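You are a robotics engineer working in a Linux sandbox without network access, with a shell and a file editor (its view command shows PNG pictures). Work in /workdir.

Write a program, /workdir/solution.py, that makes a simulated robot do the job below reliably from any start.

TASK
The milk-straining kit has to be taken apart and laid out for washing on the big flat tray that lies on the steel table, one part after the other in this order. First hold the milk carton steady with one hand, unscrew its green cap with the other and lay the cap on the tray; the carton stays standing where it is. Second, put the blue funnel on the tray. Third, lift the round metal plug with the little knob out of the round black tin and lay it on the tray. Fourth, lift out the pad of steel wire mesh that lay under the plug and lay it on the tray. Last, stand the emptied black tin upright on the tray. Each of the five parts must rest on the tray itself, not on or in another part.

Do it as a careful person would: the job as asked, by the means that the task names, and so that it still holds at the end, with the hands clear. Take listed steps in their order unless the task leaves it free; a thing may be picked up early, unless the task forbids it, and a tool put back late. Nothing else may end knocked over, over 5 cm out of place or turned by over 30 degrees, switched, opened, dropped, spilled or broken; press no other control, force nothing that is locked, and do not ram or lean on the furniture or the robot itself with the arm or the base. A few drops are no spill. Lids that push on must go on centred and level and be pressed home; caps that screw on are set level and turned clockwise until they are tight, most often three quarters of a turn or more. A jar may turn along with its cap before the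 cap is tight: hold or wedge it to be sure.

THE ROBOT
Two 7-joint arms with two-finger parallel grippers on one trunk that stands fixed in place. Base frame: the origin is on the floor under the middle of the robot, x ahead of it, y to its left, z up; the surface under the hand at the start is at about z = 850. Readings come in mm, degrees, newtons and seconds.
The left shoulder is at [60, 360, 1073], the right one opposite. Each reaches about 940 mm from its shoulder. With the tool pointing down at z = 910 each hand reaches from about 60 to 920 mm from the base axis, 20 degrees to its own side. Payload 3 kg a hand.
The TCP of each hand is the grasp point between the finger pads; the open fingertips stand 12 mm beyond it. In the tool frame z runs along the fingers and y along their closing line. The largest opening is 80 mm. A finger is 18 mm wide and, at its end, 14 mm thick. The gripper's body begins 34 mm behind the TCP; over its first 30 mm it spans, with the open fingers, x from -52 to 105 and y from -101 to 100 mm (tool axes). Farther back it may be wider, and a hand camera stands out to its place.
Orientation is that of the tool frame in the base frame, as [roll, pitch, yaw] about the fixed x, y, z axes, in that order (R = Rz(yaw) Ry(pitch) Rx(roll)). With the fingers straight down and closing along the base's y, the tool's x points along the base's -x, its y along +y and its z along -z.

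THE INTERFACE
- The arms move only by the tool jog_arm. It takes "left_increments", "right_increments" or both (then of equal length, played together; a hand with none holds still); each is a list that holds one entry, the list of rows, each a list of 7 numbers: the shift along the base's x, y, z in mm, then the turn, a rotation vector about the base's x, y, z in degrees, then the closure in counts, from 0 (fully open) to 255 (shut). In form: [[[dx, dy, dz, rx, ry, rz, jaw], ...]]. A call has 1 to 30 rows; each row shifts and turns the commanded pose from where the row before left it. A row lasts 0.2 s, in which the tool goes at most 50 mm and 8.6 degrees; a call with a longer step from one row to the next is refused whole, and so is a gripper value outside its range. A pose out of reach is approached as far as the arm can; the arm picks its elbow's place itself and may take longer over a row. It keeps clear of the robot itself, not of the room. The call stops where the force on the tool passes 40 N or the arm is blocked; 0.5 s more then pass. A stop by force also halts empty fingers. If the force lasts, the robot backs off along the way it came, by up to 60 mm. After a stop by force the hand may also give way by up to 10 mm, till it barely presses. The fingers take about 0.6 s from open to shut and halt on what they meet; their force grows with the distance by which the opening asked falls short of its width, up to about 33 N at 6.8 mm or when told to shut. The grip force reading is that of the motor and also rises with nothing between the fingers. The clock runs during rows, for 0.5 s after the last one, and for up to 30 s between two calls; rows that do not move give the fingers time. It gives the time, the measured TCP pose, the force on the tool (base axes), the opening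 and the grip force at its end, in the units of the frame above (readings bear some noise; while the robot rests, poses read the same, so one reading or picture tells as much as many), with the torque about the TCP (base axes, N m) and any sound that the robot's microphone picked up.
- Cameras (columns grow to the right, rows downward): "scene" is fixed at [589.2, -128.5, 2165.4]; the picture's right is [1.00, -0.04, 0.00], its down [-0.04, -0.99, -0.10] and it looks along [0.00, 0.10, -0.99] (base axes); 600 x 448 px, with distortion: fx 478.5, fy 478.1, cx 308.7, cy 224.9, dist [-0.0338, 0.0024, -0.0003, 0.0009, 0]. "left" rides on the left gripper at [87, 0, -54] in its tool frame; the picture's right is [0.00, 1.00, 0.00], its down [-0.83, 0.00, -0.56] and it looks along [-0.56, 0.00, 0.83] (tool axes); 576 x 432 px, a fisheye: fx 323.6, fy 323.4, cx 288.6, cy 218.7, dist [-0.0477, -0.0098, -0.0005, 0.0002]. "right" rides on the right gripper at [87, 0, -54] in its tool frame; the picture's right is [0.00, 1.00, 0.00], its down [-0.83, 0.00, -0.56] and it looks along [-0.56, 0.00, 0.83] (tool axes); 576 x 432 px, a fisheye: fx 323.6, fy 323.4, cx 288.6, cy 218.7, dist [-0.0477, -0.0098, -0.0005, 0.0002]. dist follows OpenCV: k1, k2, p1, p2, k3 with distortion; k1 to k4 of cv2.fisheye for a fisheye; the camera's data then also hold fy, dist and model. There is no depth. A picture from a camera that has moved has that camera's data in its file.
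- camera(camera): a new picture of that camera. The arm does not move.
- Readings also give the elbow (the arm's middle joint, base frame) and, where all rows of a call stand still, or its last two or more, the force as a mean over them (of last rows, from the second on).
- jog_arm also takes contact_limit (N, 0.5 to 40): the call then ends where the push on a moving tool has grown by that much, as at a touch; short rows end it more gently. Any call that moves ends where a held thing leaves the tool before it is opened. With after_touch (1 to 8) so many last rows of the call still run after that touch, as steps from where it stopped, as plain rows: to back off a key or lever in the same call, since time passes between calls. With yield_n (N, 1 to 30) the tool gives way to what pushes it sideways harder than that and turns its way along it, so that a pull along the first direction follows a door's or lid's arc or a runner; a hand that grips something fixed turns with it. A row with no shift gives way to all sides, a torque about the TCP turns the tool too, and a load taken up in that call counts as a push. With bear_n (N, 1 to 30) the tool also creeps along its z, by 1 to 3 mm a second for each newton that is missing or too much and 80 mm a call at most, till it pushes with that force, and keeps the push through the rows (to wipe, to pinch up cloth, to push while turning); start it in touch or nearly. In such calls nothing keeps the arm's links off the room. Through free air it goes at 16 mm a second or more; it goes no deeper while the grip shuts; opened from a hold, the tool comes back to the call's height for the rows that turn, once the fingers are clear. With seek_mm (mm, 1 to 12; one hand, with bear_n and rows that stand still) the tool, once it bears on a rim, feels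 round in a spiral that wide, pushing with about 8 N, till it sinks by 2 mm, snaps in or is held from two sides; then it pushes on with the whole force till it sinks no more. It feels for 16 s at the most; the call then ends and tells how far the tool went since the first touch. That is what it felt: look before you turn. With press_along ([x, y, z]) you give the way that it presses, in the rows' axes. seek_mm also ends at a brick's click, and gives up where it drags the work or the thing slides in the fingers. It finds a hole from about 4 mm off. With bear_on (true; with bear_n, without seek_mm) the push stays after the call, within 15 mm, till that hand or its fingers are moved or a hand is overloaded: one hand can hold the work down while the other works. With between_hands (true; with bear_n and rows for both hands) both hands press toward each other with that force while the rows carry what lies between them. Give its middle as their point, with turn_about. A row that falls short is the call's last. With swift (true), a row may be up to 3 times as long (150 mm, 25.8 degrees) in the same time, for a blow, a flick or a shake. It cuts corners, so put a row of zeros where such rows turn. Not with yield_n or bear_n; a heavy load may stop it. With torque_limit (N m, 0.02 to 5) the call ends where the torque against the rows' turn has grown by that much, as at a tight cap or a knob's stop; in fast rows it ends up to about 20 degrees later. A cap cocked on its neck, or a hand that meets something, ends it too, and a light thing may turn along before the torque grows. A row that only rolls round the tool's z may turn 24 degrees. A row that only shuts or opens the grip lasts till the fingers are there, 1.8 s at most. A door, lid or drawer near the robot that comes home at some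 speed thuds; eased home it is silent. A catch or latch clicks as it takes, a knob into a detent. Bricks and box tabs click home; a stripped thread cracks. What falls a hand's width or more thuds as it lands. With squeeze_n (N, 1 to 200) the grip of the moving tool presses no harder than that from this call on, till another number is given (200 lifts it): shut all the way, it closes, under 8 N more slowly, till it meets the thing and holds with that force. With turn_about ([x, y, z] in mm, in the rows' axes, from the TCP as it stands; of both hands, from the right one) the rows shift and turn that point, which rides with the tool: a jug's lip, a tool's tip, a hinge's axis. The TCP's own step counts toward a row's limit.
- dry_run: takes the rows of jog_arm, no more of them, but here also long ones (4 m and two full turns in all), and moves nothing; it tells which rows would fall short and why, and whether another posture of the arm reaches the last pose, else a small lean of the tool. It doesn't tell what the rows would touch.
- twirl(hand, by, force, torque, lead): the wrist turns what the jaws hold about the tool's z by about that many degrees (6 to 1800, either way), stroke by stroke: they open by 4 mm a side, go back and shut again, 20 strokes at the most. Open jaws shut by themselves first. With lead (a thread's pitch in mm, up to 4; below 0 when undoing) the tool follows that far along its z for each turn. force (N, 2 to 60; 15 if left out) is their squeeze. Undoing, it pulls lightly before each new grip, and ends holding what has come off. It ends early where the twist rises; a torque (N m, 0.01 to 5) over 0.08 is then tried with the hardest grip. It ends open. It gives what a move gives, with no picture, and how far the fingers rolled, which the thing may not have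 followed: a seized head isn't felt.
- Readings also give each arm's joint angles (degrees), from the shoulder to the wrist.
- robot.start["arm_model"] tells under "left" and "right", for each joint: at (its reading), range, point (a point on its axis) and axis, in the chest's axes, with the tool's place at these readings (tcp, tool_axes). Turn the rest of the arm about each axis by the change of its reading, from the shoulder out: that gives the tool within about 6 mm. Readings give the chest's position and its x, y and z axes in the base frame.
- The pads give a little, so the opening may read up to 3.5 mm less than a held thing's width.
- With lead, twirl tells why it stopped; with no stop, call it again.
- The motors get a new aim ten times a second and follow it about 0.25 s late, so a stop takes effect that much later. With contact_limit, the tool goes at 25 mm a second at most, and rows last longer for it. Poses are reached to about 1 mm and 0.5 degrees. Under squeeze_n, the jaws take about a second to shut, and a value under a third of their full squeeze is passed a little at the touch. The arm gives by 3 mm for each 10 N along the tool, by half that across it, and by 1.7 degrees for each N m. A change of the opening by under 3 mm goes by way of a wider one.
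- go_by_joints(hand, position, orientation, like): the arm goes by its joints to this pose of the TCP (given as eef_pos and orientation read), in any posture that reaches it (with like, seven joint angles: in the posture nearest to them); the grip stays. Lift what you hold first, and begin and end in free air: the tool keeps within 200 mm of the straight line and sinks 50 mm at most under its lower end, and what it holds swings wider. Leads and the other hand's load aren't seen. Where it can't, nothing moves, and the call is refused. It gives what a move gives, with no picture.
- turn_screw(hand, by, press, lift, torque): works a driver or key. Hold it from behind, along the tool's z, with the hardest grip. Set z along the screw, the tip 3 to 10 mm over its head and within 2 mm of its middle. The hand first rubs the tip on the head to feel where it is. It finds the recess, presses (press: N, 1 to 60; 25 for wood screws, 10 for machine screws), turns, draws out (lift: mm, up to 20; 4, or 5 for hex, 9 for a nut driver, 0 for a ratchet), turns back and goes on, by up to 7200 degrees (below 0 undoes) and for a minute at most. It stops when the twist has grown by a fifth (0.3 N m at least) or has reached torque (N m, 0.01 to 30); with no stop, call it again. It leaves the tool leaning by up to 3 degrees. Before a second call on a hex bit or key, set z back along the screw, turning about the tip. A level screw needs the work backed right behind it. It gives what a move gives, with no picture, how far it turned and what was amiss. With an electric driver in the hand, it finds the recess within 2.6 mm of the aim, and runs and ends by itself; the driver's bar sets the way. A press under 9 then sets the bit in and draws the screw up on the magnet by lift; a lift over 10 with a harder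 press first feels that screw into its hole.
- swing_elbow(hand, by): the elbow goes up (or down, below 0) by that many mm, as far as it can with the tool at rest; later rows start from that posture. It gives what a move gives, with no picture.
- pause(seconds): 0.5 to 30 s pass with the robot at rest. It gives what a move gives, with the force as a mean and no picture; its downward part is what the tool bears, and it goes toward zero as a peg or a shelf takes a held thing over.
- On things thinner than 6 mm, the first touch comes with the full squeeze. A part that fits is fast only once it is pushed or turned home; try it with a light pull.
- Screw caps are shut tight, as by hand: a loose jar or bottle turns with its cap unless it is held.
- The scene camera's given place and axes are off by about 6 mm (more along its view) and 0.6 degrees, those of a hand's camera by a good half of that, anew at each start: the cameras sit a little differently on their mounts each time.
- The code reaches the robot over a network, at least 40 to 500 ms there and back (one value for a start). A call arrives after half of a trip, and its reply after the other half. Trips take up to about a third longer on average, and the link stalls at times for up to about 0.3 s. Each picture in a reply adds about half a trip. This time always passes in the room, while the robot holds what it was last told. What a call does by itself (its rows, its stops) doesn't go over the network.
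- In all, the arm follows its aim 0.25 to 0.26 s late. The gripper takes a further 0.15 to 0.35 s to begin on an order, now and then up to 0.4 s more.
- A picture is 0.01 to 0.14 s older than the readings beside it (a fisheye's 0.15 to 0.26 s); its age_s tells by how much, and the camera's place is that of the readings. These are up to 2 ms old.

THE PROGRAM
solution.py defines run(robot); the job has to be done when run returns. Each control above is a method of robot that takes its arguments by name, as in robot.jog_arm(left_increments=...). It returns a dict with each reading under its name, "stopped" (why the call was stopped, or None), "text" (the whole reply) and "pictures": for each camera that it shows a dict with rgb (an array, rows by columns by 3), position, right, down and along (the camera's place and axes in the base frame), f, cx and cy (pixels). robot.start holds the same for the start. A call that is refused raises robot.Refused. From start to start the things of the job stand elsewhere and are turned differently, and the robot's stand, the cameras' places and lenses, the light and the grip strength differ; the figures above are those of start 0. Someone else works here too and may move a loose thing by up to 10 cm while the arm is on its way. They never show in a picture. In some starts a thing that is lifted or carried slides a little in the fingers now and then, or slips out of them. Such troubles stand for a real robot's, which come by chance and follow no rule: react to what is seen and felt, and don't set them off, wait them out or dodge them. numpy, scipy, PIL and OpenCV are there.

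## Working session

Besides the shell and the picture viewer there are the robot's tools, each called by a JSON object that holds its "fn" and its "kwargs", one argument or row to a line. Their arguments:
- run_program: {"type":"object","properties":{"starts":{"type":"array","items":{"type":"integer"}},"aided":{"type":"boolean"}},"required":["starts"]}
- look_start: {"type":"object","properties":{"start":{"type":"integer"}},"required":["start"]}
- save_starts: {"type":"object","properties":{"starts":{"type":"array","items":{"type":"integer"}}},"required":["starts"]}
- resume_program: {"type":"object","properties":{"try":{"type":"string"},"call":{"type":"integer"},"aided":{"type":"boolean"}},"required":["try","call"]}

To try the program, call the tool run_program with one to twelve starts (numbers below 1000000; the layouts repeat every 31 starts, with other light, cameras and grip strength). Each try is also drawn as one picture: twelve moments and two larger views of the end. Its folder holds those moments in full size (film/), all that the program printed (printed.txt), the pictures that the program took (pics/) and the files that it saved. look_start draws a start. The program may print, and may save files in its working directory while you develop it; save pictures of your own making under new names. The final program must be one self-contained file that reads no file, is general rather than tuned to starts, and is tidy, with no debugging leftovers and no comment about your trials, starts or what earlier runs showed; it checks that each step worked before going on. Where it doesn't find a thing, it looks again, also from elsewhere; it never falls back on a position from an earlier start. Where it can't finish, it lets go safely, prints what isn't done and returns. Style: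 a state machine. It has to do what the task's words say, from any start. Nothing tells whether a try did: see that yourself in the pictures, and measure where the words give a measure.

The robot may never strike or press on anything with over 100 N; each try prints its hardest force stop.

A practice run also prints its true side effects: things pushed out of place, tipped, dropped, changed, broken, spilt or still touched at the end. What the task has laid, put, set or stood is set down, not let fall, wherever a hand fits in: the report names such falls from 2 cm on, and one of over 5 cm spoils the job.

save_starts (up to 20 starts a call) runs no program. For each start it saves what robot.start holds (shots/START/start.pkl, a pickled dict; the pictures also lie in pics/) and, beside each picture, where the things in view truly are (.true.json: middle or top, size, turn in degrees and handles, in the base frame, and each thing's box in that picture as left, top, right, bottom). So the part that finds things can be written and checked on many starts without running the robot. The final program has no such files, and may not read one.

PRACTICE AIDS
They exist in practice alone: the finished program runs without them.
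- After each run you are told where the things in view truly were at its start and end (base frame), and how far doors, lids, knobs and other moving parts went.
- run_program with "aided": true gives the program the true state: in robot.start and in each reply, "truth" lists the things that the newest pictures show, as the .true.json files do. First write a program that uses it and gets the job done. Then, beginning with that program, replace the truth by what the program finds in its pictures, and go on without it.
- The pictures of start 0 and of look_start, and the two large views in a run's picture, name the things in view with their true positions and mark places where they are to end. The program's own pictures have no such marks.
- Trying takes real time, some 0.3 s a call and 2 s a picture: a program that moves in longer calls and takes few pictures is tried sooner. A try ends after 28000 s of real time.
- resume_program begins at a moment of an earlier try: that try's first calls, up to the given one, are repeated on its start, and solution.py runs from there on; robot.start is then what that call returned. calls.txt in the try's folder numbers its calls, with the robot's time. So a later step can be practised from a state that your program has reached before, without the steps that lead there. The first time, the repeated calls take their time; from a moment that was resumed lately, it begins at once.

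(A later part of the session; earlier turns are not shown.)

```bash
cd /workdir && cat src/c_see.py
```

```text
# ---------------------------------------------------------------------------- pictures

Fit = namedtuple("Fit", "score seen thing")
NO_FIT = Fit(0.0, 0.0, None)

# The outline of an open finger's black pad, as the camera sees it on the tool's plane x = 9.
PAD_OUTLINE = np.array([(40.6, -14.3), (49.2, -5.8), (49.2, 9.7), (39.6, 9.7), (37.1, 5.7),
                        (34.1, 1.7), (33.1, -3.3), (33.1, -14.3)])
WORK_AREA = (np.array([720.0, -80.0]), 620)     # middle and half width of what is searched
WITHIN_REACH = np.array([[240, -640], [960, 640]])     # opposite corners of what the hands can get at


def best_of(fits):
    return max(fits, key=lambda found: found.score, default=NO_FIT)


def lens(picture, points):
    """Pixels of points that are given in the axes of the picture's camera."""
    radius = np.hypot(points[..., 0], points[..., 1]) + 1e-9
    if picture["model"] == "fisheye":
        spread, terms = np.arctan2(radius, points[..., 2]), picture["dist"]
    else:
        spread, terms = radius / points[..., 2], picture["dist"][:2]
    scale = spread * np.polyval([*terms[::-1], 1], spread ** 2) / radius
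    return np.stack([picture["f"] * points[..., 0] * scale + picture["cx"],
                     picture["fy"] * points[..., 1] * scale + picture["cy"]], -1).astype(np.float32)


def sample(image, pixels):
    return cv2.remap(image, pixels[..., 0], pixels[..., 1], cv2.INTER_LINEAR)


def blur(image, sigma):
    return cv2.GaussianBlur(image.astype(np.float32), (0, 0), sigma)


def square(half, step):
    """The offsets of a square grid; columns run along x and rows along y."""
    ticks = np.arange(-round(half / step), round(half / step) + 1) * step
    return np.stack(np.meshgrid(ticks, ticks), -1)


def drawn(outlines, half, step):
    """Convex outlines (point sets round the origin), filled in on such a grid."""
    n = round(half / step)
    image = np.zeros((2 * n + 1, 2 * n + 1), np.uint8)
    for points in outlines:
        hull = cv2.convexHull(np.round((points / step + n) * 16).astype(np.int32))
        cv2.fillConvexPoly(image, hull, 255, shift=4)
    return image / np.float32(255)


def slopes(image, sigma):
    smooth = blur(image, sigma)
    return cv2.Sobel(smooth, -1, 1, 0, scale=1 / 8) + 1j * cv2.Sobel(smooth, -1, 0, 1, scale=1 / 8)


def edges(image, valid, sigma, contrast):
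    """Edge directions as complex numbers whose size nears 1 where the step passes the contrast."""
    slope = slopes(image, sigma) * sigma * 2.5
    if slope.ndim == 3:          # of several colours; which side is the brighter is lost
        slope = np.sqrt(np.mean(slope ** 2, -1))
    usable = blur(valid, sigma) > 0.97
    return slope / np.sqrt(np.abs(slope) ** 2 + contrast ** 2) * usable, usable


def agreement(field, kernel):
    """How well a kernel of edge directions agrees with a field of them, at every shift."""
    return sum(cv2.matchTemplate(np.float32(part(field)), np.float32(part(kernel)), cv2.TM_CCORR)
               for part in (np.real, np.imag)) / np.abs(kernel).sum()


def doubled(field):
    """Edge directions regardless of which side is the brighter."""
    return field ** 2 / (np.abs(field) + 1e-6)


def peak(scores):
    """The best score, its cell, and its offset from the middle in fractions of cells."""
    row, col = np.unravel_index(scores.argmax(), scores.shape)
    offset = np.array([col, row]) - (np.array(scores.shape[::-1]) - 1) / 2
    for i, (line, at) in enumerate(((scores[row], col), (scores[:, col], row))):
        if 0 < at < len(line) - 1:
            a, b, c = line[at - 1:at + 2]
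            offset[i] += 0.5 * (a - c) / min(a - 2 * b + c, -1e-9)
    return float(scores[row, col]), (row, col), offset


def mount_error(picture):
    """How far the camera sits off its given place (tool axes), judged by the open fingers."""
    grid, rays, spots = square(26, 0.25), [], []
    middle = np.array([42.0, -2.0])
    kernel = slopes(drawn([PAD_OUTLINE - middle], 15, 0.25), 1.5)
    for side in (-1, 1):
        plane = np.dstack([np.full(grid.shape[:2], 9), (grid + middle) * [side, 1]])
        patch = sample(picture["rgb"], lens(picture, (plane - CAMERA_AT) @ CAMERA_AXES.T))
        dark = -np.log(patch.mean(2) + 8)
        score, _, offset = peak(agreement(edges(dark, np.ones_like(dark), 2, 0.4)[0], kernel))
        if score < 0.4:
            return None
        rays.append(np.r_[9, (middle + offset * 0.25) * [side, 1]] - CAMERA_AT)
        spots.append(np.r_[9, middle * [side, 1]])
    across = [np.eye(3) - np.outer(ray, ray) / (ray @ ray) for ray in rays]
    return np.linalg.solve(sum(across), sum(a @ s for a, s in zip(across, spots))) - CAMERA_AT


class View:
    """A picture, with the balls of the robot that hide a part of it."""

    def __init__(self, picture, hiding, gains=1):
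        self.picture, self.hiding = picture, hiding
        self.axes = np.array([picture["right"], picture["down"], picture["along"]])
        self.eye = np.array(picture["position"])
        self.rgb = picture["rgb"].astype(np.float32) * np.float32(gains)
        self.free = np.ones(self.rgb.shape[:2], np.float32)

    def flat(self, feature, xy, z, half, step):
        """A feature of the picture, laid on the level z round xy, and where it can be used."""
        grid = square(half, step)
        rays = np.dstack([grid + xy, np.full(grid.shape[:2], z)]) - self.eye
        pixels = lens(self.picture, rays @ self.axes.T)
        valid = sample(self.free, pixels) > 0.99
        rays = np.float32(rays / norm(rays)[..., None])
        for ball in self.hiding:
            to = ball[:3] - self.eye
            valid &= rays @ np.float32(to) < np.sqrt(max(to @ to - ball[3] ** 2, 0))
        return sample(feature(self.rgb), pixels), valid

    def without(self, ball):
        """The same view, less what this ball covers."""
        view = copy(self)
        view.hiding = np.r_[self.hiding, [ball]]
        return view

    def cast(self, points, z):
        """Where points appear on the level z."""
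        return self.eye[:2] + (points[:, :2] - self.eye[:2]) * (
            (self.eye[2] - z) / np.maximum(self.eye[2] - points[:, 2:], 1))


class HandView(View):
    """A hand camera's picture, less its dark corners and the hand's own fingers."""

    def __init__(self, picture, hiding, gains, error, opening):
        super().__init__(picture, hiding, gains)
        self.eye += self.axes.T @ CAMERA_AXES @ error
        self.free[:] = 0
        cv2.circle(self.free, (round(picture["cx"]), round(picture["cy"])), round(picture["f"] * 0.99), 1, -1)

        def pixels(points):
            seen = (np.array(points, float) - CAMERA_AT - error) @ CAMERA_AXES.T
            return np.round(lens(picture, seen)).astype(np.int32)

        for side in (-1, 1):
            for section in (((-1, 12), (16, 12), (-1, -7), (16, -7)),
                            ((7, -4), (16, -4), (5, -36), (29, -20), (29, -36))):
                finger = [(x, side * (opening / 2 + y), z) for y, z in section for x in (-11, 11)]
                cv2.fillConvexPoly(self.free, cv2.convexHull(pixels(finger)), 0)
        body = pixels([(18, y, -31) for y in np.linspace(-160, 160, 17)])
        cv2.fillPoly(self.free, [np.r_[body, [[999, 999], [-999, 999]]].astype(np.int32)], 0)


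def grey_gains(view):
    """Gains that make the steel in front of the robot grey."""
    rgb, valid = view.flat(np.asarray, np.array([750, 0]), TABLE, 300, 6)
    steel = rgb[valid] + 1
    return np.median(steel.mean(1, keepdims=True) / steel, 0)


def greenness(rgb):
    return (rgb[..., 1] - np.maximum(rgb[..., 0], rgb[..., 2])) / (rgb[..., 1] + 8)


def blueness(rgb):
    return (rgb[..., 2] - rgb[..., :2].mean(-1)) / (rgb[..., 2] + 8)


def brownness(rgb):
    red, green, blue = np.moveaxis(rgb, -1, 0)
    return (red - blue) / (red + 8) * (green > blue) * (red > 1.2 * green)


def colours(rgb):
    return np.log(rgb + 8)


def lightness(rgb):
    return np.log(rgb.mean(-1) + 8)


def darkness(rgb):
    return -lightness(rgb)


def roughness(rgb):
    light = lightness(rgb)
    return np.log(blur(cv2.medianBlur(np.abs(light - blur(light, 2)), 5), 1.5) + 0.03)


# How each thing stands out: (feature, its step at the outline, height of the outline, half size).
LOOKS = {
    "carton": (greenness, 0.25, CARTON_SHOULDER - TABLE, 75),
    "cap": (greenness, 0.25, 8, 25),
    "funnel": (blueness, 0.25, 8, 110),
    "plug": (colours, 0.15, 3, 50),
    "pad": (roughness, 0.4, 18, 80),
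    "tin": (darkness, 0.4, 75, 150),
}


def scale_for(view, name, thing, reach):
    """The level on which a thing's outline is looked for, and the size of a cell there."""
    _, _, height, size = LOOKS[name]
    level = hulls(name, thing)[..., 2].max() / 2 + thing.z / 2 if thing.tipped else thing.z + height
    return level, max(norm(np.r_[thing.xy, level] - view.eye) / 330, (size + reach) / 140, size / 45, 0.9)


def silhouette(view, name, thing, level, step):
    return drawn([view.cast(piece, level) - thing.xy for piece in hulls(name, thing)], LOOKS[name][3], step)


def fit(view, name, guess, reach, turns=(0,)):
    """The place near the guess, and the turn among those given, where the outline fits best."""
    feature, contrast, _, size = LOOKS[name]
    level, step = scale_for(view, name, guess, reach)
    field, usable = edges(*view.flat(feature, guess.xy, level, size + reach, step), 1.3, contrast)
    sides = doubled if name == "plug" else np.asarray       # a mirror may be the brighter or the darker
    best = NO_FIT
    for angle in turns:
        thing = replace(guess, yaw=guess.yaw + angle)
        kernel = slopes(silhouette(view, name, thing, level, step), 0.8)
        score, (row, col), offset = peak(agreement(sides(field), sides(kernel)))
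        if score > best.score:
            weight = np.abs(kernel)
            seen = (usable[row:row + len(weight), col:col + len(weight)] * weight).sum() / weight.sum()
            thing.xy = guess.xy + offset * step
            best = Fit(score, seen, thing)
    return best


def plug_flaws(view, plug, score):
    """What speaks against a fit of the plug: gaps in its outline, the grain of mesh, colour."""
    feature, contrast, _, size = LOOKS["plug"]
    level, step = scale_for(view, "plug", plug, 0)
    shape = silhouette(view, "plug", plug, level, step)
    rgb, valid = view.flat(np.asarray, plug.xy, level, size, step)
    field, usable = edges(feature(rgb), valid, 1.3, contrast)
    kernel = slopes(shape, 0.8)
    sector = (np.angle(kernel, deg=True) // 30 % 12).astype(int).ravel()
    whole, seen, found = (np.bincount(sector, part.ravel(), 12) for part in (
        np.abs(kernel), np.abs(kernel) * usable, (doubled(field) * doubled(kernel).conj()).real))
    arcs = np.sort(found[seen > whole / 2] / seen[seen > whole / 2])
    within, around = usable & (blur(shape, 3 / step) > 0.97), usable & (blur(shape, 6 / step) > 0.03)
    if len(arcs) < 4 or not within.any():
        return score
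    gaps = score - arcs[:len(arcs) // 2].mean()
    grain = np.median(view.flat(roughness, plug.xy, level, size, step)[0][within]) + 2.4
    colour = np.mean(np.maximum(greenness(rgb), blueness(rgb))[around] > 0.2) - 0.08
    most_grain = 0.11 if plug.tipped in PROPPED else 0.26      # a plug may mirror the pad
    return np.clip([gaps, grain, colour], 0, [1, most_grain, 1]) @ [0.5, 0.7, 3]


def refine(view, name, guess, reach):
    """Fit from coarse to fine; the score is that of the part of the outline in view."""
    if name == "carton":
        turns = range(-90, 90, 6), range(-6, 7, 2), np.arange(-2, 2.1, 0.5)
    elif guess.tipped:
        turns = range(-180, 180, 15), range(-15, 16, 5), range(-4, 5, 2)
    else:
        turns = [(0,)] * 3
    for distance, angles in zip((reach, 12, 4), turns):
        found = fit(view, name, guess, distance, angles)
        if found.seen < 0.3:
            return NO_FIT
        guess = found.thing
    score = found.score / max(found.seen, 0.6)
    if name == "plug":
        score -= plug_flaws(view, guess, score)
    return Fit(score - 0.04 * bool(guess.tipped), found.seen, guess)


def recognise(view, name, guess, reach):
    """As refine, but a part that has had a fall may lie either way."""
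    ways = (0, TIPPED[name][0]) if guess.fallen and name in TIPPED else (0,)
    return best_of(refine(view, name, replace(guess, tipped=way), reach) for way in ways)


# The colours by which things are found from afar: (feature, its least value, least area).
PATCHES = {"carton": (greenness, 0.2, 2500), "funnel": (blueness, 0.3, 2500),
           "tin": (brownness, 0.22, 2500)}


def search(view, name, fallen=False):
    """The best fit at any patch of the thing's colour; for a small thing, all round the camera."""
    if name not in PATCHES:
        fits = [recognise(view, name, Thing(view.eye[:2] + offset, fallen=fallen), 85)
                for offset in square(300, 150).reshape(-1, 2)]
        return best_of(found for found in fits
                       if found.seen > 0.75 and np.allclose(found.thing.xy, found.thing.xy.clip(*WITHIN_REACH)))
    feature, least, area = PATCHES[name]
    level = TABLE + (4 if name == "tin" else LOOKS[name][2])
    image, valid = view.flat(feature, WORK_AREA[0], level, WORK_AREA[1], 4)
    labels, count = ndimage.label(ndimage.binary_closing((blur(image, 1) > least) & valid))
    sizes = np.bincount(labels.ravel(), minlength=count + 1)[1:] * 16
    places = square(WORK_AREA[1], 4) + WORK_AREA[0]
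    return best_of(recognise(view, name, Thing(places[labels == i + 1].mean(0), fallen=fallen), 70)
                   for i in np.argsort(-sizes)[:4] if sizes[i] > area)


def capped(view, carton):
    """Whether the green cap sits on the carton's white neck."""
    green, valid = view.flat(greenness, carton.xy, CAP_TOP, 6, 1)
    return (green[valid] > 0.15).sum() >= 0.6 * valid.sum()


def fit_tray(views, middle, reach, yaws, step):
    """Where the tray's rim fits best on the straight edges of all the views."""
    size = norm(TRAY_HALF) + 10
    field, weight = 0, 0
    for view in views:
        light, valid = view.flat(lightness, middle, TRAY_TOP - 4, size + reach, step / 2)
        directions, usable = edges(light, valid, 1.2, 0.06)
        field, weight = field + doubled(directions), weight + usable
    field = field / np.maximum(weight, 1)
    field = (blur(field.real, 1.5) + 1j * blur(field.imag, 1.5))[::2, ::2]
    corners = (TRAY_HALF - 4) * [(1, 1), (1, -1), (-1, -1), (-1, 1)]
    best = NO_FIT
    for yaw in yaws:
        kernel = doubled(slopes(drawn([corners @ turn("z", yaw)[:2, :2].T], size, step), 0.9))
        score, _, offset = peak(agreement(field, kernel))
        if score > best.score:
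            best = Fit(score, 1.0, Thing(middle + offset * step, TABLE, yaw))
    return best


def search_tray(views):
    rough = fit_tray(views, np.array([850.0, -80.0]), 320, range(0, 180, 2), 6)
    if rough.thing is None:
        return NO_FIT
    return fit_tray(views, rough.thing.xy, 16, rough.thing.yaw + np.arange(-2, 2.1, 0.5), 4)


def tray_shift(before, now, tray):
    """The shift and turn of the tray's rim between two views of the fixed camera; None if it has stayed."""
    step, size, reach = 4, norm(TRAY_HALF) + 30, 120
    light, valid = before.flat(lightness, tray.xy, TRAY_TOP - 4, size, step)
    valid &= np.abs((np.abs(local(square(size, step) + tray.xy, tray)) - TRAY_HALF).max(-1)) < 32
    field = doubled(edges(*now.flat(lightness, tray.xy, TRAY_TOP - 4, size + reach, step), 1, 0.06)[0])
    fits = []
    for twist in range(-30, 31, 2):
        rotation = cv2.getRotationMatrix2D([len(light) // 2] * 2, -twist, 1)
        turned = [cv2.warpAffine(np.float32(image), rotation, light.shape) for image in (light, valid)]
        scores = agreement(field, doubled(edges(*turned, 1, 0.06)[0]) + 1e-9)
        score, _, offset = peak(scores)
        fits.append((score, offset * step, twist))
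        if twist == 0:
            stayed = scores[reach // step, reach // step]
    score, shift, twist = max(fits, key=lambda found: found[0])
    return (shift, twist) if score > 1.25 * stayed + 0.03 else None
```

```bash
cd /workdir && cat src/d_plan.py
```

```text
# ---------------------------------------------------------------------------- planning

Hold = namedtuple("Hold", "score hand tcp axes back joints")

# Ways to hold the carton from the side that stay under the hand that turns the cap:
# (slope of the fingers, height of the TCP, depth of the TCP in the carton, camera on top).
HOLD_STYLES = [(0, TABLE + 172, 22, False), (5, TABLE + 170, 22, False), (10, TABLE + 164, 20, False),
               (18, TABLE + 155, 17, False), (25, TABLE + 145, 14, False),
               (0, TABLE + 120, 22, True), (8, TABLE + 112, 16, True)]
HOLD_ENTRIES = [(65, 0), (48, 0), (60, 30), (55, 55), (35, 62), (20, 68)]     # from so far back and up
CAP_GRIP = CAP_TOP + 2
TRAVEL = CAP_TOP + 55        # at this height an empty hand passes over everything
SWING_HEIGHTS = (TRAVEL + 40, TRAVEL + 90, TRAVEL + 150)     # where the holding hand may turn over
REACH = 785                  # level distance from the shoulder at which a hand can still set down


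def side_axes(direction, slope, camera_up):
    frame = turn("z", direction) @ turn("y", slope)
    z, x = frame[:, 0], frame[:, 2] * (1 if camera_up else -1)
    return np.stack([x, np.cross(z, x), z], 1)


def plan_holds(arms, things, hands=HANDS):
    """All ways to hold the carton while the other hand is on the cap, the roomiest first."""
    carton = things["carton"]
    solids = blocks({n: t for n, t in things.items() if n not in ("carton", "cap")})
    carton_block = blocks({"carton": carton})
    random = np.random.default_rng(0)
    holds = []
    for hand in hands:
        arm, turner = arms[hand], arms[OTHER[hand]]
        yaw = bearing(carton.xy - turner.shoulder)
        q_cap, cap_slack = turner.upright([[*carton.xy, CAP_GRIP + up, yaw, 0, 0] for up in (0, 70)])
        if cap_slack.min() < 3:
            continue
        sweep = [(*(carton.xy + 80 * heading(a)), CAP_GRIP + up, 30)
                 for a in range(0, 360, 30) for up in (62, 110, 160)]
        taken = np.concatenate([*turner.links(q_cap), sweep, [(*carton.xy, CAP_GRIP + 220, 50)]])
        for direction in (carton.yaw, carton.yaw + 180):
            for slope, height, depth, camera_up in HOLD_STYLES:
                axes = side_axes(direction, slope, camera_up)
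                tcp = np.r_[carton.xy - (CARTON_HALF[0] - depth) * heading(direction), height]
                backs = [tcp + np.r_[-far * heading(direction), up] for far, up in HOLD_ENTRIES]
                ways = [(np.linspace(tcp, back, 6), np.array([axes] * 6)) for back in backs]
                rooms = [min(gap(riding(np.r_[HAND_BALLS, fingers()], *way), solids).min(),
                             3 * gap(riding(HAND_BALLS, *way)[2:], carton_block).min()) for way in ways]
                entry = np.argmax(np.minimum(rooms, 27) - 1.5 * np.arange(len(rooms)))
                back = backs[entry]
                seeds = random.uniform([-60, -50, -50, 70, -160, -20, -200],
                                       [90, 60, 50, 165, 160, 170, 110], (40, 7))
                q, slack = arm.inverse(tcp, axes, seeds, 40)
                q, slack = q[slack > 4], slack[slack > 4]
                if not len(q):
                    continue
                q_back, slack_back = arm.inverse(back, axes, q)
                q_up, slack_up = arm.inverse(np.r_[back[:2], TRAVEL + 40], axes, q_back)
                links = np.concatenate([arm.links(q), arm.links(q_back)], 1)
                score = np.min([
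                    np.minimum(np.minimum(slack, slack_back), slack_up + 3) * 2.5,
                    apart(links, taken) * 0.8,
                    gap(links, np.concatenate([solids, carton_block])),
                    (links[..., 2] - links[..., 3]).min(1) - CLUTTER + 15,
                    np.full(len(q), min(rooms[entry] * 1.5, 40) - entry)], 0)
                elbow = arm.forward(q)[2][:, 3, 2]
                score += 0.03 * (elbow - 1390) - 0.04 * np.abs(q[:, 2]) - 8 * camera_up
                best = score.argmax()
                holds.append(Hold(score[best], hand, tcp, axes, back, q_back[best]))
    return sorted(holds, key=lambda hold: -hold.score)


def yaws_for(arm, xy):
    """The turns of the tool that are worth trying over a place."""
    return bearing(xy - arm.shoulder) + arm.side * np.arange(-105, 200, 15)


def room(arm, poses, solids, other, opening=80):
    """How much room the arm has at each pose, from its joints' ends, the things and the other arm."""
    q, slack = arm.upright(poses)
    balls = arm.bulk(q, opening=opening)
    return np.min([slack * 4, gap(balls, solids), apart(balls, other) - 10], 0)


def plan_look(arm, target, height, now, solids, other):
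    """A pose whose camera looks at the target from that height, from straight above if it can."""
    poses, costs = [], []
    for lean, tilt in ((0, 18), (0, 30), (16, 0), (30, 0), (42, -10)):
        for yaw in yaws_for(arm, target[:2]):
            for up in (0, 50, 100):
                angles = [yaw, tilt, 0]
                back = (height + up - target[2]) * np.tan(np.radians(lean))
                eye = np.r_[target[:2] - back * heading(yaw), height + up]
                poses.append(np.r_[eye - tool_axes(np.r_[eye, angles]) @ CAMERA_AT, angles])
                costs.append(lean * 0.7 + tilt * 0.1 + up * 0.1 + abs(yaw - now[3]) * 0.04)
    poses = np.array(poses)
    rooms = room(arm, poses, solids, other)
    best = np.argmax(np.minimum(rooms, 35) - costs - 100 * (rooms < 10))
    return poses[best] if rooms[best] >= 10 else None


def lift_needed(balls, solids, tray):
    """By how much each set of balls has to rise to pass over the things and the clutter."""
    side = level_gap(balls, solids)
    margin = np.where(solids[:, 6] > CLUTTER, 30, 18)
    over = np.where(side < balls[..., 3, None] + margin, solids[:, 6], TABLE).max(-1)
    over_tray = (np.abs(local(balls[..., :2], tray)) + balls[..., 3, None] < TRAY_HALF).all(-1)
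    over = np.where(over_tray, over, np.maximum(over, CLUTTER))
    return (over + 14 - balls[..., 2] + balls[..., 3]).max(-1)


def highest(arm, path, heights):
    """These heights along a path, lowered where the arm does not reach them."""
    poses = np.repeat(path[None], 8, 0)
    poses[..., 2] = heights - np.arange(8)[:, None] * 35
    slack = arm.upright(poses.reshape(-1, 6))[1].reshape(8, -1)
    return np.where(slack > 3, poses[..., 2], TABLE).max(0)


def plan_path(arm, start, goal, things, other, load=None):
    """Poses from start to goal: an empty hand passes over everything, a load is carried low."""
    solids, count = blocks(things), 22
    line = goal[:2] - start[:2]
    across = heading(bearing(line) + 90)
    bends = [(0.5, 0)] + [(t, d * s) for t in (0.3, 0.7) for d in (70, 150, 240) for s in (-1, 1)]
    best, best_cost = None, np.inf
    for t, aside in bends:
        corners = np.array([start[:2], start[:2] + line * t + across * aside, goal[:2]])
        gone = np.r_[0, np.cumsum(norm(np.diff(corners, axis=0)) + 1e-3)]
        path = np.linspace(start, goal, count)
        for i in (0, 1):
            path[:, i] = np.interp(np.linspace(0, gone[-1], count), gone, corners[:, i])
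        cruise = highest(arm, path, np.maximum(path[:, 2], TRAVEL)) if load is None else 0
        path[:, 2] = min(start[2], goal[2], TABLE + 150)
        for _ in range(2):
            balls = arm.bulk(arm.upright(path)[0], load)
            path[:, 2] += np.maximum(lift_needed(balls, solids, things["tray"]), 0)
        z = np.r_[start[2], np.maximum(ndimage.maximum_filter1d(path[:, 2], 3), cruise), goal[2]]
        path[:, 2] = np.minimum(np.maximum.accumulate(z), np.maximum.accumulate(z[::-1])[::-1])[1:-1]
        path = np.array([start, *path, goal])
        q, slack = arm.upright(path[1:])
        free = apart(arm.bulk(q), other)
        cost = norm(np.diff(path[:, :3], axis=0)).sum() + 3 * path[:, 2].mean()
        if load is not None:     # what slips should not fall on or into another thing
            over = level_gap(balls[:, -len(load.balls):], solids[solids[:, 6] != TRAY_TOP]) < 25
            cost += 2 * gone[-1] * over.any((1, 2)).mean()
        cost += 15 * max(35 - free[2:].min(), 0) + 15 * max(6 - slack.min(), 0)
        if slack[3 * (load is None):].min() > 1.2 and free.min() > min(12, free[0] - 1) and cost < best_cost:
            best, best_cost = path, cost
            if load is None and aside == 0 and free.min() > 35:
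                break
    return best


def plan_wait(arm, now, things, other, swept, load):
    """The way to a pose near the way to the tray where a load is out of the room that the other arm sweeps."""
    solids, tray = blocks(things), things["tray"]
    spots = (square(320, 40) + now[:2]).reshape(-1, 2)
    poses = np.array([[*xy, z, now[3], 0, 0] for xy in spots[spots[:, 0] > 320] for z in (CLUTTER + 45, TRAVEL)])
    over = (level_gap(poses, solids[solids[:, 6] != TRAY_TOP]) < 50).any(1)
    costs = norm(poses[:, :2] - now[:2]) + norm(poses[:, :2] - tray.xy) + poses[:, 2] + 150 * over
    poses = poses[np.argsort(costs + 2 * np.maximum(np.abs(poses[:, 1]) - 280, 0))]
    for batch in np.array_split(poses, 12):
        for pose in batch[room(arm, batch, solids, swept) > 25][:2]:
            path = plan_path(arm, now, pose, things, other, load)
            if path is not None:
                return path
    return None


def plan_swing(arm, start, goal, solids, other, load=None):
    """Postures that lead from one to another by the joints, clear of the things and the other arm."""
    random = np.random.default_rng(0)
    best, best_score = None, 15
    for spread in [0] + [25] * 40:
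        via = np.clip((start + goal) / 2 + random.normal(0, 1, 7) * spread, arm.low + 5, arm.high - 5)
        way = np.r_[np.linspace(start, via, 12), np.linspace(via, goal, 12)]
        balls = arm.bulk(way, load)
        own = apart(balls[:, 12:], np.array([(*arm.shoulder, z, 80) for z in (900, 1073)]))
        height = (balls[:, 4:, 2] - balls[:, 4:, 3]).min() - CLUTTER
        score = min(gap(balls, solids).min(), apart(balls, other).min(), own.min(), height, 60)
        score -= spread * 0.5
        if score > best_score:
            best, best_score = way[[6, 12, 18, 23]], score
    return best


# How each part is gripped: height of the TCP over its foot, by how much higher it may be, opening on
# the way down, squeeze, and the least and greatest opening that mean it is held.
Grip = namedtuple("Grip", "height leeway opening squeeze least most")
GRIPS = {"cap": Grip(14, 6, 56, 25, 20, 31), "funnel": Grip(102, 8, 60, 25, 9, 24),
         "plug": Grip(23, 6, 50, 30, 12, 24), "pad": Grip(15, 9, 80, 200, 25, 62),
         "tin": Grip(48, 25, 44, 200, 1.5, 12)}
TIPPED_GRIPS = {"cap": Grip(None, 6, 56, 25, 8, 31), "funnel": Grip(None, 6, 60, 200, 9, 24),
                "plug": Grip(None, 6, 80, 200, 50, 72)}
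PAD_DEPTH = 26               # the springy pad jumps out of a grip that is any higher over its foot
PAD_OFFSET = 26              # so far off the tin's middle it can be gripped that deep
OVER_RIM = 43                # with the TCP so far over the tin's foot, a level hand clears its rim


def grip_for(part, thing):
    return (TIPPED_GRIPS if thing.tipped else GRIPS)[part]


def underside(opening):
    """Points of the hand (tool axes) that would meet the tin first."""
    half = opening / 2
    points = [(17, y, -34) for y in np.linspace(0, 92, 24)] + [(17, 97, -37), (20, 101, -45), (28, 103, -68)]
    points += [(9, half + 14, 12), (9, half + 14, -4), (10, half + 26, -22)]
    points += [(-x, y, z) for x, y, z in points]
    points += [(-53, 18, -43), (74, 13, -63), (93, 13, -49), (111, 13, -71)]
    return np.array(points + [(x, -y, z) for x, y, z in points])


def inside(thing, tin):
    return norm(thing.xy - tin.xy) < TIN_WALL


def lowest(poses, opening, floor, tin=None):
    """The least height of the TCP at which the hand keeps off the floor and, inside a tin, its rim."""
    points = np.einsum("nij,kj->nki", tool_axes(poses), underside(opening))
    ground = floor + 2
    if tin:
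        walled = norm(points[..., :2] + poses[:, None, :2] - tin.xy) > TIN_WALL - 3
        ground = np.where(walled, tin.z + 74, tin.z + 6)
    return (ground - points[..., 2]).max(1)


def plan_grasps(arm, part, things, now, other):
    """The ways to grip a part, as scores and poses.

    The hand is as wide as the tin: it gets deep into it only off the middle, rolled to one side.
    For a pad that lies elsewhere in it, the pose is one from which the pad can be slid there.
    """
    thing, tin = things[part], things["tin"]
    grip, yaws = grip_for(part, thing), yaws_for(arm, thing.xy)
    point = placed(part, thing, np.array([0, 0, TIPPED[part][2] if thing.tipped else grip.height]))
    if thing.tipped and part != "cap":
        yaws = [yaw for yaw in thing.yaw + np.arange(-720, 721, 180) if yaws.min() <= yaw <= yaws.max()]
    beside = {name: other_thing for name, other_thing in things.items() if name != part}
    if part == "tin":
        poses = np.array([[*(thing.xy + side * TIN_WALL * heading(yaw + 90)), point[2], yaw, 0, 0]
                          for yaw in yaws for side in (-1, 1)])
        costs = 0.02 * norm(poses[:, :2] - arm.shoulder)
    elif part != "funnel" and inside(thing, tin):
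        beside = {name: near for name, near in beside.items() if name == "tray" or not inside(near, tin)}
        out = thing.xy - tin.xy
        if part == "pad":
            point[:2] = tin.xy + out * min(1, (TIN_WALL - 12 - FOOT[part]) / (norm(out) + 1e-9))
        poses = np.array([[*point, yaw, 0, roll] for yaw in yaws for roll in range(-20, 21, 10)])
        poses[:, 2] = np.maximum(point[2], lowest(poses, grip.opening, thing.z, tin))
        costs = 3 * poses[:, 2] + (2 if thing.tipped else 0.3) * np.abs(poses[:, 5])
        if part == "pad":
            deep = poses[:, 2] < thing.z + PAD_DEPTH
            astride = ~deep & (poses[:, 5] == 0) & (poses[:, 2] < tin.z + OVER_RIM)
            poses[astride, 2] = tin.z + OVER_RIM
            costs[astride] = 3 * poses[astride, 2] + np.abs(heading(poses[astride, 3]) @ out)
            costs[~deep & ~astride] = np.inf
    else:
        if part == "funnel" and thing.tipped:      # the hand leans away from the cone
            poses = np.array([[*point, yaw, 40 if abs(wrap(yaw - thing.yaw)) < 90 else -25, 0] for yaw in yaws])
        else:
            tilts = (0, -15, 15, -30, 30) if thing.fallen or part != "funnel" else (0,)
            poses = np.array([[*(point + np.r_[aside * heading(yaw), up]), yaw, tilt, 0]
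                              for yaw in yaws for tilt in tilts for aside in ((0, -7, 7) if thing.fallen else (0,))
                              for up in ((0, 8) if part == "pad" else (0,))])
        if part == "cap" and thing.tipped:
            poses = poses[np.abs(wrap(poses[:, 3] - thing.yaw, 90)) < 25]
        poses[:, 2] = np.maximum(poses[:, 2], lowest(poses, grip.opening, thing.z))
        costs = 0.8 * np.abs(poses[:, 4]) + 2 * poses[:, 2] + 4 * norm(poses[:, :2] - point[:2])
    rooms = np.min([room(arm, poses + [0, 0, up, 0, 0, 0], blocks(beside), other, grip.opening)
                    for up in (0, 40, 80)], 0)
    usable = (rooms > 1) & np.isfinite(costs)
    poses, rooms, costs = poses[usable], rooms[usable], costs[usable] - costs.min()
    scores = np.minimum(rooms, 40) - 4 * np.maximum(10 - rooms, 0) - costs - 0.03 * np.abs(poses[:, 3] - now[3])
    return list(zip(scores, poses))


def above(pose):
    """The pose from which the hand goes down to grip."""
    return np.r_[pose[:2], max(pose[2] + 50, TABLE + 115), pose[3:5], 0]


# A held part: how it lay, its foot as seen from the TCP (turned with the tool's yaw), balls round that foot.
Load = namedtuple("Load", "hand part thing offset balls")


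def loaded(hand, part, thing, pose):
    """The load of a hand that grips the thing in this pose."""
    radius = 78 if part == "funnel" else FOOT[part]
    offset = np.r_[thing.xy, thing.z] - pose[:3]
    ring = heading(np.arange(0, 360, 20 if radius > 50 else 60)) * max(radius - 10, 0)
    points = np.c_[np.r_[ring, ring[::2] / 2], np.full(len(ring) * 3 // 2, 10)] + offset
    balls = np.c_[points @ tool_axes(pose), np.full(len(points), 10)]
    return Load(hand, part, thing, offset @ turn("z", pose[3]), balls)


# The radius that each part covers, and that it claims on the tray with room for the fingers.
FOOT = {part: max(PROFILE[part])[0] for part in PARTS}
CLAIM = {"cap": 25, "funnel": 78, "plug": 42, "pad": 55, "tin": 108}


def plan_layout(arms, things, hands, barred):
    """A spot on the tray for each part in hands (part: the hands that can bring it), and the cost.

    The first part keeps off the barred spots and off where it has fallen; parts that are not listed stay where they are.
    """
    tray = things["tray"]
    grid = square(TRAY_HALF[0], 12).reshape(-1, 2)
    grid = grid[(np.abs(grid) < TRAY_HALF - 30).all(1)]
    spots = grid @ turn("z", tray.yaw)[:2, :2].T + tray.xy

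    def squeeze(slack):
        return np.exp(np.clip(-slack / 12, -20, 12))

    def crowding(part, name, xy):
        need = CLAIM[part] + CLAIM.get(name, 120) + 22 * ("funnel" in (part, name))
        return squeeze(norm(spots - xy) - need)

    alone = {}
    for part, able in hands.items():
        far = np.min([norm(spots - arms[hand].shoulder) for hand in able], 0) - 95 * (part == "tin")
        alone[part] = squeeze((TRAY_HALF - np.abs(grid)).min(1) - 16 - CLAIM[part])
        alone[part] += squeeze((REACH - far) * 2 + 12) + far / 1500
        for name, thing in things.items():
            if name not in hands and name != "tray":
                alone[part] += crowding(part, name, thing.xy)
    first = next(iter(hands))
    if first in things and things[first].fallen:
        alone[first] += 3 * (norm(spots - things[first].xy) < 65)
    for spot in barred:
        alone[first] += 1e4 * (norm(spots - spot) < 35)
    random = np.random.default_rng(0)
    best, best_cost = None, np.inf
    for _ in range(40):
        chosen = {}
        for part in list(random.permutation(list(hands))) * 5:
            costs = alone[part] + sum(crowding(part, name, spots[i])
                                      for name, i in chosen.items() if name != part)
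            chosen[part] = np.argmin(costs if part in chosen else costs * random.uniform(1, 6, len(costs)))
        cost = sum(alone[part][i] + sum(crowding(part, name, spots[j])[i] / 2
                                        for name, j in chosen.items() if name != part)
                   for part, i in chosen.items())
        if cost < best_cost:
            best, best_cost = chosen, cost
    return {part: spots[i] for part, i in best.items()}, best_cost


def able_hands(arms, thing):
    """The hands that can be expected to reach a thing that stands on the table."""
    able = [hand for hand in HANDS if 300 < norm(thing.xy - arms[hand].shoulder) < 760]
    return able or list(HANDS)


def on_tray(part, things):
    """Whether a part rests on the tray's floor, clear of its rim and of the other parts."""
    thing = things[part]
    clear = [norm(thing.xy - things[name].xy) - FOOT[part] - FOOT[name]
             for name in PARTS if name != part and name in things]
    return min([*clear, *(TRAY_HALF - 12 - FOOT[part] - np.abs(local(thing.xy, things["tray"])))]) > 0


def ways_to_lie(part, xy, things):
    """All the ways in which a part may have come to rest at a place after a fall."""
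    angles = [0, *TIPPED.get(part, ())[:1]]
    if part == "plug" and norm(xy - things["tin"].xy) < TIN_WALL:
        angles += PROPPED
    return [settled(part, Thing(xy, fallen=True, tipped=angle), things) for angle in angles]


def settled(part, thing, things):
    """The part as it would rest at its place: on the pad, in the tin, across the tray's rim, or flat."""
    thing, tray = replace(thing, z=FLOOR, lean=0), things["tray"]
    if part == "plug" and not thing.tipped and "pad" in things and norm(thing.xy - things["pad"].xy) < 30:
        return replace(thing, z=things["pad"].z + 35)
    if part != "tin" and inside(thing, things["tin"]):
        return thing
    place = local(thing.xy, tray)
    beyond = np.abs(place) - TRAY_HALF + 4
    out, axis = beyond.max(), beyond.argmax()
    if out > 0:
        thing.z = TABLE
    if thing.fallen and not thing.tipped and part in ("funnel", "plug", "tin") and abs(out) < FOOT[part] - 4:
        if out < 0 and norm(beyond) < FOOT[part] + 2:      # level, across a corner
            return replace(thing, z=TRAY_TOP)
        slope = (TRAY_TOP - thing.z) / (FOOT[part] + abs(out))
        thing.z, thing.lean = thing.z + slope * FOOT[part], np.degrees(np.arcsin(slope))
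        thing.yaw = tray.yaw + 90 * axis + 180 * (place[axis] * out < 0)
    return thing
```

```bash
cd /workdir && cat src/e_body.py; sed -n 1,260p src/f_job.py
```

```text
# ---------------------------------------------------------------------------- motions

def closure(opening):
    return float(np.clip(255 * (1 - opening / 80), 0, 255))


class Body:
    """The robot's readings, pictures and plain motions."""

    def __init__(self, robot):
        self.robot, self.reading = robot, robot.start
        self.arms = {hand: Arm(robot.start, hand) for hand in HANDS}
        self.jaw = {hand: 0.0 for hand in HANDS}
        self.errors = {hand: None for hand in HANDS}
        self.gains = {}

    def tcp(self, hand):
        return np.array(self.reading[hand + "_eef_pos"])

    def axes(self, hand):
        return turn("xyz", self.reading[hand + "_orientation"])

    def joints(self, hand):
        return np.array(self.reading[hand + "_joint angles"])

    def opening(self, hand):
        return self.reading[hand + "_grip_width"]

    def leverage(self, hand):
        """The torque with which a load hangs to one side of the hand, in N m."""
        return norm(self.reading[hand + "_moment"][:2])

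    def pose(self, hand):
        """The pose as tool_axes takes it, with the yaw counted on as the wrist is wound."""
        angles = Rotation.from_matrix(self.axes(hand) @ np.diag([-1.0, 1, -1])).as_euler("ZYX", degrees=True)
        q = self.joints(hand)
        wound = SIDE[hand] * (q[0] + q[2] - q[6])
        angles[0] = wound + wrap(angles[0] - wound)
        return np.r_[self.tcp(hand), angles]

    def other(self, hand):
        """The bulk of the arm that is not this hand's."""
        return self.arms[OTHER[hand]].bulk(self.joints(OTHER[hand]))[0]

    def view(self, hand, picture=None):
        """A new picture; the first one with open fingers also sets the camera's place and colours."""
        picture = picture or self.robot.camera(camera=hand)["pictures"][hand]
        if self.errors[hand] is None and self.opening(hand) > 78:
            self.errors[hand] = mount_error(picture)
        error = np.zeros(3) if self.errors[hand] is None else self.errors[hand]
        if hand not in self.gains:
            self.gains[hand] = grey_gains(HandView(picture, self.other(hand), 1, error, self.opening(hand)))
        return HandView(picture, self.other(hand), self.gains[hand], error, self.opening(hand))

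    def overview(self):
        """A new picture of the fixed camera."""
        picture = self.robot.camera(camera="scene")["pictures"]["scene"]
        return View(picture, np.concatenate([self.other(hand) for hand in HANDS]))

    def call(self, control, **arguments):
        """Run a control and keep its readings; tells why it was stopped, if it was."""
        try:
            self.reading = getattr(self.robot, control)(**arguments)
        except self.robot.Refused as refusal:
            raise NoWay(f"{control} was refused: {refusal}") from None
        return self.reading["stopped"]

    def jog(self, hand, places, frames, **limits):
        """One row to each place and frame in turn; tells whether a touch ended it."""
        places, frames = np.array([self.tcp(hand), *places]), np.array([self.axes(hand), *frames])
        twists = Rotation.from_matrix(frames[1:] @ frames[:-1].transpose(0, 2, 1)).as_rotvec(degrees=True)
        rows = np.c_[np.diff(places, axis=0), twists, np.full(len(twists), self.jaw[hand])].tolist()
        for first in range(0, len(rows), 30):
            stopped = self.call("jog_arm", **{hand + "_increments": [rows[first:first + 30]]}, **limits)
            if stopped and "left the tool" in stopped:
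                raise Slip(f"the part slipped from the {hand} hand")
            if stopped and "as much as was asked" in stopped:
                return True
            if stopped:
                raise Trouble(f"the {hand} arm was stopped: {stopped}")
        if norm(self.tcp(hand) - places[-1]) > 10:
            raise Trouble(f"the {hand} arm fell short")
        return False

    def follow(self, hand, path, step=42):
        """Go through the poses, starting and ending gently, and come to rest."""
        path = np.array([self.pose(hand), *path])
        change = np.diff(path, axis=0)
        rows = np.r_[0, np.cumsum(np.maximum(norm(change[:, :3]) / step, norm(change[:, 3:]) / 7.5) + 1e-6)]
        speeds = np.r_[0.5, np.ones(int(rows[-1])), 0.5, 0.15, 0, 0]
        ticks = np.cumsum(speeds) / speeds.sum() * rows[-1]
        poses = np.stack([np.interp(ticks, rows, column) for column in path.T], 1)
        self.jog(hand, poses[:, :3], tool_axes(poses))

    def slide(self, hand, place, axes=None, step=20, touch=None):
        """Go straight to a place; with touch (N), tells whether something was met on the way."""
        ends = np.array([self.axes(hand), self.axes(hand) if axes is None else axes])
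        twist = Rotation.from_matrix(ends[1] @ ends[0].T).as_rotvec(degrees=True)
        count = int(max(norm(place - self.tcp(hand)) / step, norm(twist) / 4)) + 1
        share = np.r_[np.arange(1, count + 1) / count, 1][:, None]
        frames = Rotation.from_rotvec(share * twist, degrees=True).as_matrix() @ ends[0]
        limits = {"contact_limit": touch} if touch else {}
        return self.jog(hand, self.tcp(hand) + share * (place - self.tcp(hand)), frames, **limits)

    def feel(self, hand, place, axes=None, step=4, touch=3):
        """Slide until something is met; a touch counts only if a second push gets no farther."""
        while self.slide(hand, place, axes, step, touch):
            met = self.tcp(hand)
            if norm(place - met) < 2:
                return False
            probe = met + (place - met) * min(1, 5 / norm(place - met))
            if self.slide(hand, probe, axes, 1, touch) and norm(self.tcp(hand) - met) < 3:
                self.slide(hand, met, axes)
                return True
        return False

    def rise(self, hand, by, step=20):
        """Go straight up by that much, or as far as the arm reaches."""
        places = self.tcp(hand) + np.outer(np.linspace(by, 0, 7), [0, 0, 1])
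        slack = self.arms[hand].inverse(places, self.axes(hand), [self.joints(hand)] * 7)[1]
        self.slide(hand, places[np.argmax(np.r_[slack[:-1], 1] > 0)], step=step)

    def grip(self, hand, opening, squeeze=200):
        """Open or shut the fingers; gives the opening that they came to."""
        self.jaw[hand] = closure(opening)
        self.call("jog_arm", **{hand + "_increments": [[[0] * 6 + [self.jaw[hand]]]]}, squeeze_n=squeeze)
        return self.opening(hand)

    def unscrew(self, hand):
        """Turn what is between the fingers for up to two turns; tells whether it came off in them."""
        stopped = self.call("twirl", hand=hand, by=-720, force=30, torque=1.0, lead=-3)
        off = "come off" in (stopped or "")
        self.jaw[hand] = closure(0 if off else self.opening(hand))
        return off

    def swing(self, hand, postures):
        """Go through the postures by the joints."""
        for q, tcp, axes in zip(postures, *self.arms[hand].forward(postures)[:2]):
            angles = Rotation.from_matrix(axes @ turn("y", 1e-3)).as_euler("xyz", degrees=True)
            stopped = self.call("go_by_joints", hand=hand, position=tcp.tolist(),
                                orientation=angles.tolist(), like=q.tolist())
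            if stopped:
                raise Trouble(f"the {hand} arm was stopped: {stopped}")


# ---------------------------------------------------------------------------- the job

PARKED = {hand: np.array([380, -SIDE[hand] * 520, 1300, SIDE[hand] * 40, -12, 0.0]) for hand in HANDS}
LOOKOUTS = [(330, 230, 1330, 0, 0), (420, 200, 1330, 0, 30), (560, 210, 1280, 0, 0), (330, 330, 1250, -35, 10)]
TRUSTED = {"carton": 0.35, "cap": 0.35, "funnel": 0.35, "plug": 0.33, "pad": 0.5, "tin": 0.4, "tray": 0.35}
TIN_LEVERAGE = 0.24          # N m; with less, the carried tin has tipped and rests on something
TWINS = {"plug": "pad", "pad": "plug"}       # two shiny round things of one size
PATIENCE = 12                # so often a state may be entered for one part


class Job:
    """The state machine: each state is a method that returns the next state."""

    def __init__(self, robot):
        self.body = Body(robot)
        self.arms = self.body.arms
        self.things = {}         # where everything rests, as last seen
        self.done = set()        # the parts that were laid on the tray
        self.hold = None         # set while a hand is at the carton
        self.load = None         # set while a part is in a hand
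        self.hand = None         # the hand that works on the present part
        self.pose = None         # the pose in which that hand is to grip it
        self.grip = GRIPS["cap"]     # and how
        self.tried = []          # the hands and poses that were tried on it before
        self.fell_at = None      # where it slipped from the hand
        self.mirages = []        # places where it then seemed to lie, and did not
        self.guesses = Counter()     # how often it was then taken to be upright, or tipped by some angle
        self.overview = None     # the fixed camera's view of the tray where it is thought to be

    @property
    def part(self):
        return next((part for part in PARTS if part not in self.done), None)

    def run(self):
        state, visits = self.survey, Counter()
        while state:
            visits[state, self.part] += 1
            try:
                state = state() if visits[state, self.part] <= PATIENCE else self.give_up
            except Trouble as trouble:
                print(f"{state.__name__} ({self.part}): {trouble}")
                state = self.recover

    # ---- moving about

    def load_of(self, hand):
        return self.load if self.load and self.load.hand == hand else None

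    def swing(self, hand, posture):
        """Go to a posture by the joints; tells whether there was a clear way."""
        way = plan_swing(self.arms[hand], self.body.joints(hand), posture, blocks(self.things),
                         self.body.other(hand), self.load_of(hand))
        if way is not None:
            with suppress(NoWay):
                self.body.swing(hand, way)
                return True
        return False

    def unwind(self, hand):
        """The arm picks its elbow's place itself and can wind its shoulder up: set it upright again."""
        if abs(self.body.joints(hand)[2]) < 75:
            return
        with suppress(Trouble):
            self.body.rise(hand, max(TRAVEL + 110 * bool(self.load) - self.body.tcp(hand)[2], 0))
        for pose in (self.body.pose(hand), PARKED[hand]):
            q, slack = self.arms[hand].upright(pose)
            if slack[0] > 2 and self.swing(hand, q[0]):
                return

    def travel(self, hand, goal):
        load = self.load_of(hand)
        if not load:
            self.unwind(hand)
        path = plan_path(self.arms[hand], self.body.pose(hand), goal, self.things, self.body.other(hand), load)
        if path is None:
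            raise NoWay(f"no clear way for the {hand} hand")
        self.body.follow(hand, path, 28 if load else 42)

    def park(self, hand):
        """Take a hand out of the other's way; with a load, it stays low."""
        pose = PARKED[hand]
        if self.load_of(hand):
            pose = np.r_[pose[:2], TRAVEL, pose[3], self.body.pose(hand)[4:]]
        if norm(self.body.tcp(hand) - pose[:3]) > 20:
            self.travel(hand, pose)

    def lookout(self, hand, x, y, z, yaw, tilt):
        """A picture from high over the table; the figures are those for the left hand."""
        pose = np.array([x, -SIDE[hand] * y, z, -SIDE[hand] * yaw, tilt, 0.0])
        if "tray" in self.things:
            self.travel(hand, pose)
        else:
            self.body.follow(hand, [pose])
        return self.body.view(hand)

    def take_up(self, part, by):
        """Lift the gripped part and make sure that it has come along."""
        self.load = loaded(self.hand, part, self.things.pop(part), self.body.pose(self.hand))
        self.body.rise(self.hand, by, step=10)
        self.check_load()

    def holds(self):
        return self.grip.least < self.body.opening(self.hand) < self.grip.most

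    def check_load(self):
        if not self.holds():
            raise Trouble(f"the {self.load.part} is no longer in the hand")

    def let_go(self, fallen=False):
        """Open the fingers and note where the part must be."""
        pose, load = self.body.pose(self.hand), self.load
        xy = (pose[:3] + turn("z", pose[3]) @ load.offset)[:2]
        self.things[load.part] = settled(load.part, Thing(xy, fallen=fallen or load.thing.fallen), self.things)
        self.load, self.fell_at, self.mirages, self.guesses = None, xy if fallen else None, [], Counter()
        self.body.grip(self.hand, self.grip.opening)

    def put_down(self):
        """Lower the load where it is, until it rests on something."""
        self.body.feel(self.hand, np.r_[self.body.tcp(self.hand)[:2], TABLE - self.load.offset[2] - 3], touch=5)
        self.let_go(fallen=True)

    def carry(self, path):
        """Take the load along a path; the tin in short legs, as it can tip and still be in the fingers."""
        tin = self.load.part == "tin"
        for leg in np.array_split(path[1:], 6 if tin else 1):
            self.body.follow(self.hand, leg, step=28)
            self.check_load()
            if tin and self.body.leverage(self.hand) < TIN_LEVERAGE:
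                self.put_down()
                raise Trouble("the tin has slid in the fingers")

    # ---- looking

    def look_at(self, hand, target, height=1200):
        """A picture from above a point."""
        pose = plan_look(self.arms[hand], target, height, self.body.pose(hand), blocks(self.things),
                         self.body.other(hand))
        if pose is None:
            raise NoWay(f"the {hand} hand has no view of {np.round(target)}")
        self.body.jaw[hand] = closure(80)
        self.travel(hand, pose)
        return self.body.view(hand)

    def look_at_thing(self, hand, name):
        thing = self.things[name]
        return self.look_at(hand, np.r_[thing.xy, thing.z + LOOKS[name][2]], 1250 if name == "carton" else 1200)

    def nearest_hand(self, xy):
        """The hand for a look at a place, with the other one out of its way."""
        hand = min(HANDS, key=lambda hand: abs(norm(xy - self.arms[hand].shoulder) - 480)
                   + 2 * max(SIDE[hand] * xy[1] - 300, 0))
        self.park(OTHER[hand])
        return hand

    def note(self, name, found):
        """Keep a fit if it is good; gives how far the thing is from where it was thought to be."""
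        if found.score < TRUSTED[name]:
            return None
        before = self.things.get(name, found.thing)
        self.things[name] = found.thing
        return norm(found.thing.xy - before.xy)

    def sight(self, view, name):
        """The view less the mirages and, as plug and pad look alike, less the other once it is laid."""
        for xy in self.mirages if name == self.part else ():
            view = view.without([*xy, FLOOR + 10, FOOT[name]])
        twin = TWINS.get(name)
        return view.without([*self.things[twin].xy, FLOOR + 12, 40]) if twin in self.done else view

    def spot(self, view, name, reach=115):
        """Find a thing again near its last place, as note does."""
        view, last = self.sight(view, name), self.things[name]
        found = recognise(view, name, last, reach)
        if last.fallen:
            found = self.likeliest(view, name, found)
        elif found.thing and name != "carton":
            resting = settled(name, found.thing, self.things)
            found = found if resting.z == last.z else refine(view, name, resting, 30)
        return self.note(name, found)

    def likeliest(self, view, name, rough):
        """The best fit for a fallen part; it tends to stay put, and guesses that led nowhere count less."""
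        last = self.things[name]
        places = [(last.xy, 15), *([(rough.thing.xy, 20)] if rough.thing else [])]
        if name == "plug" and "pad" not in self.done:
            places.append((self.things["pad"].xy, 55))
        fits = [refine(view, name, way, reach) for xy, reach in places for way in ways_to_lie(name, xy, self.things)]
        return max((found for found in fits if found.score >= TRUSTED[name]), default=NO_FIT, key=lambda found: (
            found.score + 0.12 * (norm(found.thing.xy - last.xy) < 25) - 0.12 * self.guesses[found.thing.tipped]))

    def doubt(self, name):
        """A small part that has had a fall is not where it seemed to be: take that place for a mirage."""
        if self.things[name].fallen and name not in PATCHES:
            self.mirages.append(self.things[name].xy)

    def glance(self, view, names):
        """Bring up to date those of the things that happen to be in full view."""
        for name in names:
            if name in self.things and norm(self.things[name].xy - view.eye[:2]) < 300:
                found = refine(view, name, self.things[name], 115)
                if found.seen > 0.8 and found.score > 0.5:
                    self.note(name, found)

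    def views_round(self, middle):
        """Pictures of a place and its surroundings, then of the whole table, as far as they can be taken."""
        for offset in [(0, 0), *(190 * heading(np.arange(0, 360, 90)))]:
            target = np.r_[np.clip(middle + offset, *(WITHIN_REACH + [[40], [-40]])), TABLE]
            with suppress(NoWay):
                yield self.look_at(self.nearest_hand(target[:2]), target, 1280)
        for lookout in LOOKOUTS:
            for hand in HANDS:
                with suppress(NoWay):
                    self.park(OTHER[hand])
                    yield self.lookout(hand, *lookout)

    def seek(self, name):
        """Look for a thing that is not at its last place; a weak fit counts only after several looks."""
        last, found = self.things[name], NO_FIT
        self.doubt(name)
        for count, view in enumerate(self.views_round(last.xy if self.fell_at is None else self.fell_at)):
            found = best_of([found, search(self.sight(view, name), name, last.fallen)])
            if found.score >= TRUSTED[name] + 0.1 * (count < 4):
                self.note(name, found)
                return
        self.mirages = []
        raise Trouble(f"the {name} is nowhere to be seen")

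    # ---- states

    def survey(self):
        """Find the tray, the carton, the funnel and the tin."""
        for hand in HANDS:
            self.body.view(hand, self.body.robot.start["pictures"][hand])
        views, found = [], {}
        for lookout in LOOKOUTS:
            views += [self.lookout(hand, *lookout) for hand in HANDS]
            found = {name: best_of(search(view, name) for view in views) for name in PATCHES}
            found["tray"] = search_tray(views)
            if all(fit.score >= TRUSTED[name] for name, fit in found.items()):
                for name, fit in found.items():
                    self.note(name, fit)
                self.overview = self.body.overview()
                return self.next_step
        raise Trouble("not seen: " + ", ".join(name for name in found if found[name].score < TRUSTED[name]))

    def next_step(self):
        if not self.things:
            return self.survey
        if self.hold:
            return self.leave_carton
        if self.load:
            return self.place
        if self.part is None:
            return self.inspect
        return self.pick if "cap" in self.things else self.reach_carton

    def reach_carton(self):
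        """Look at the carton and bring one hand to its side."""
        hand = self.nearest_hand(self.things["carton"].xy)
        view = self.look_at_thing(hand, "carton")
```

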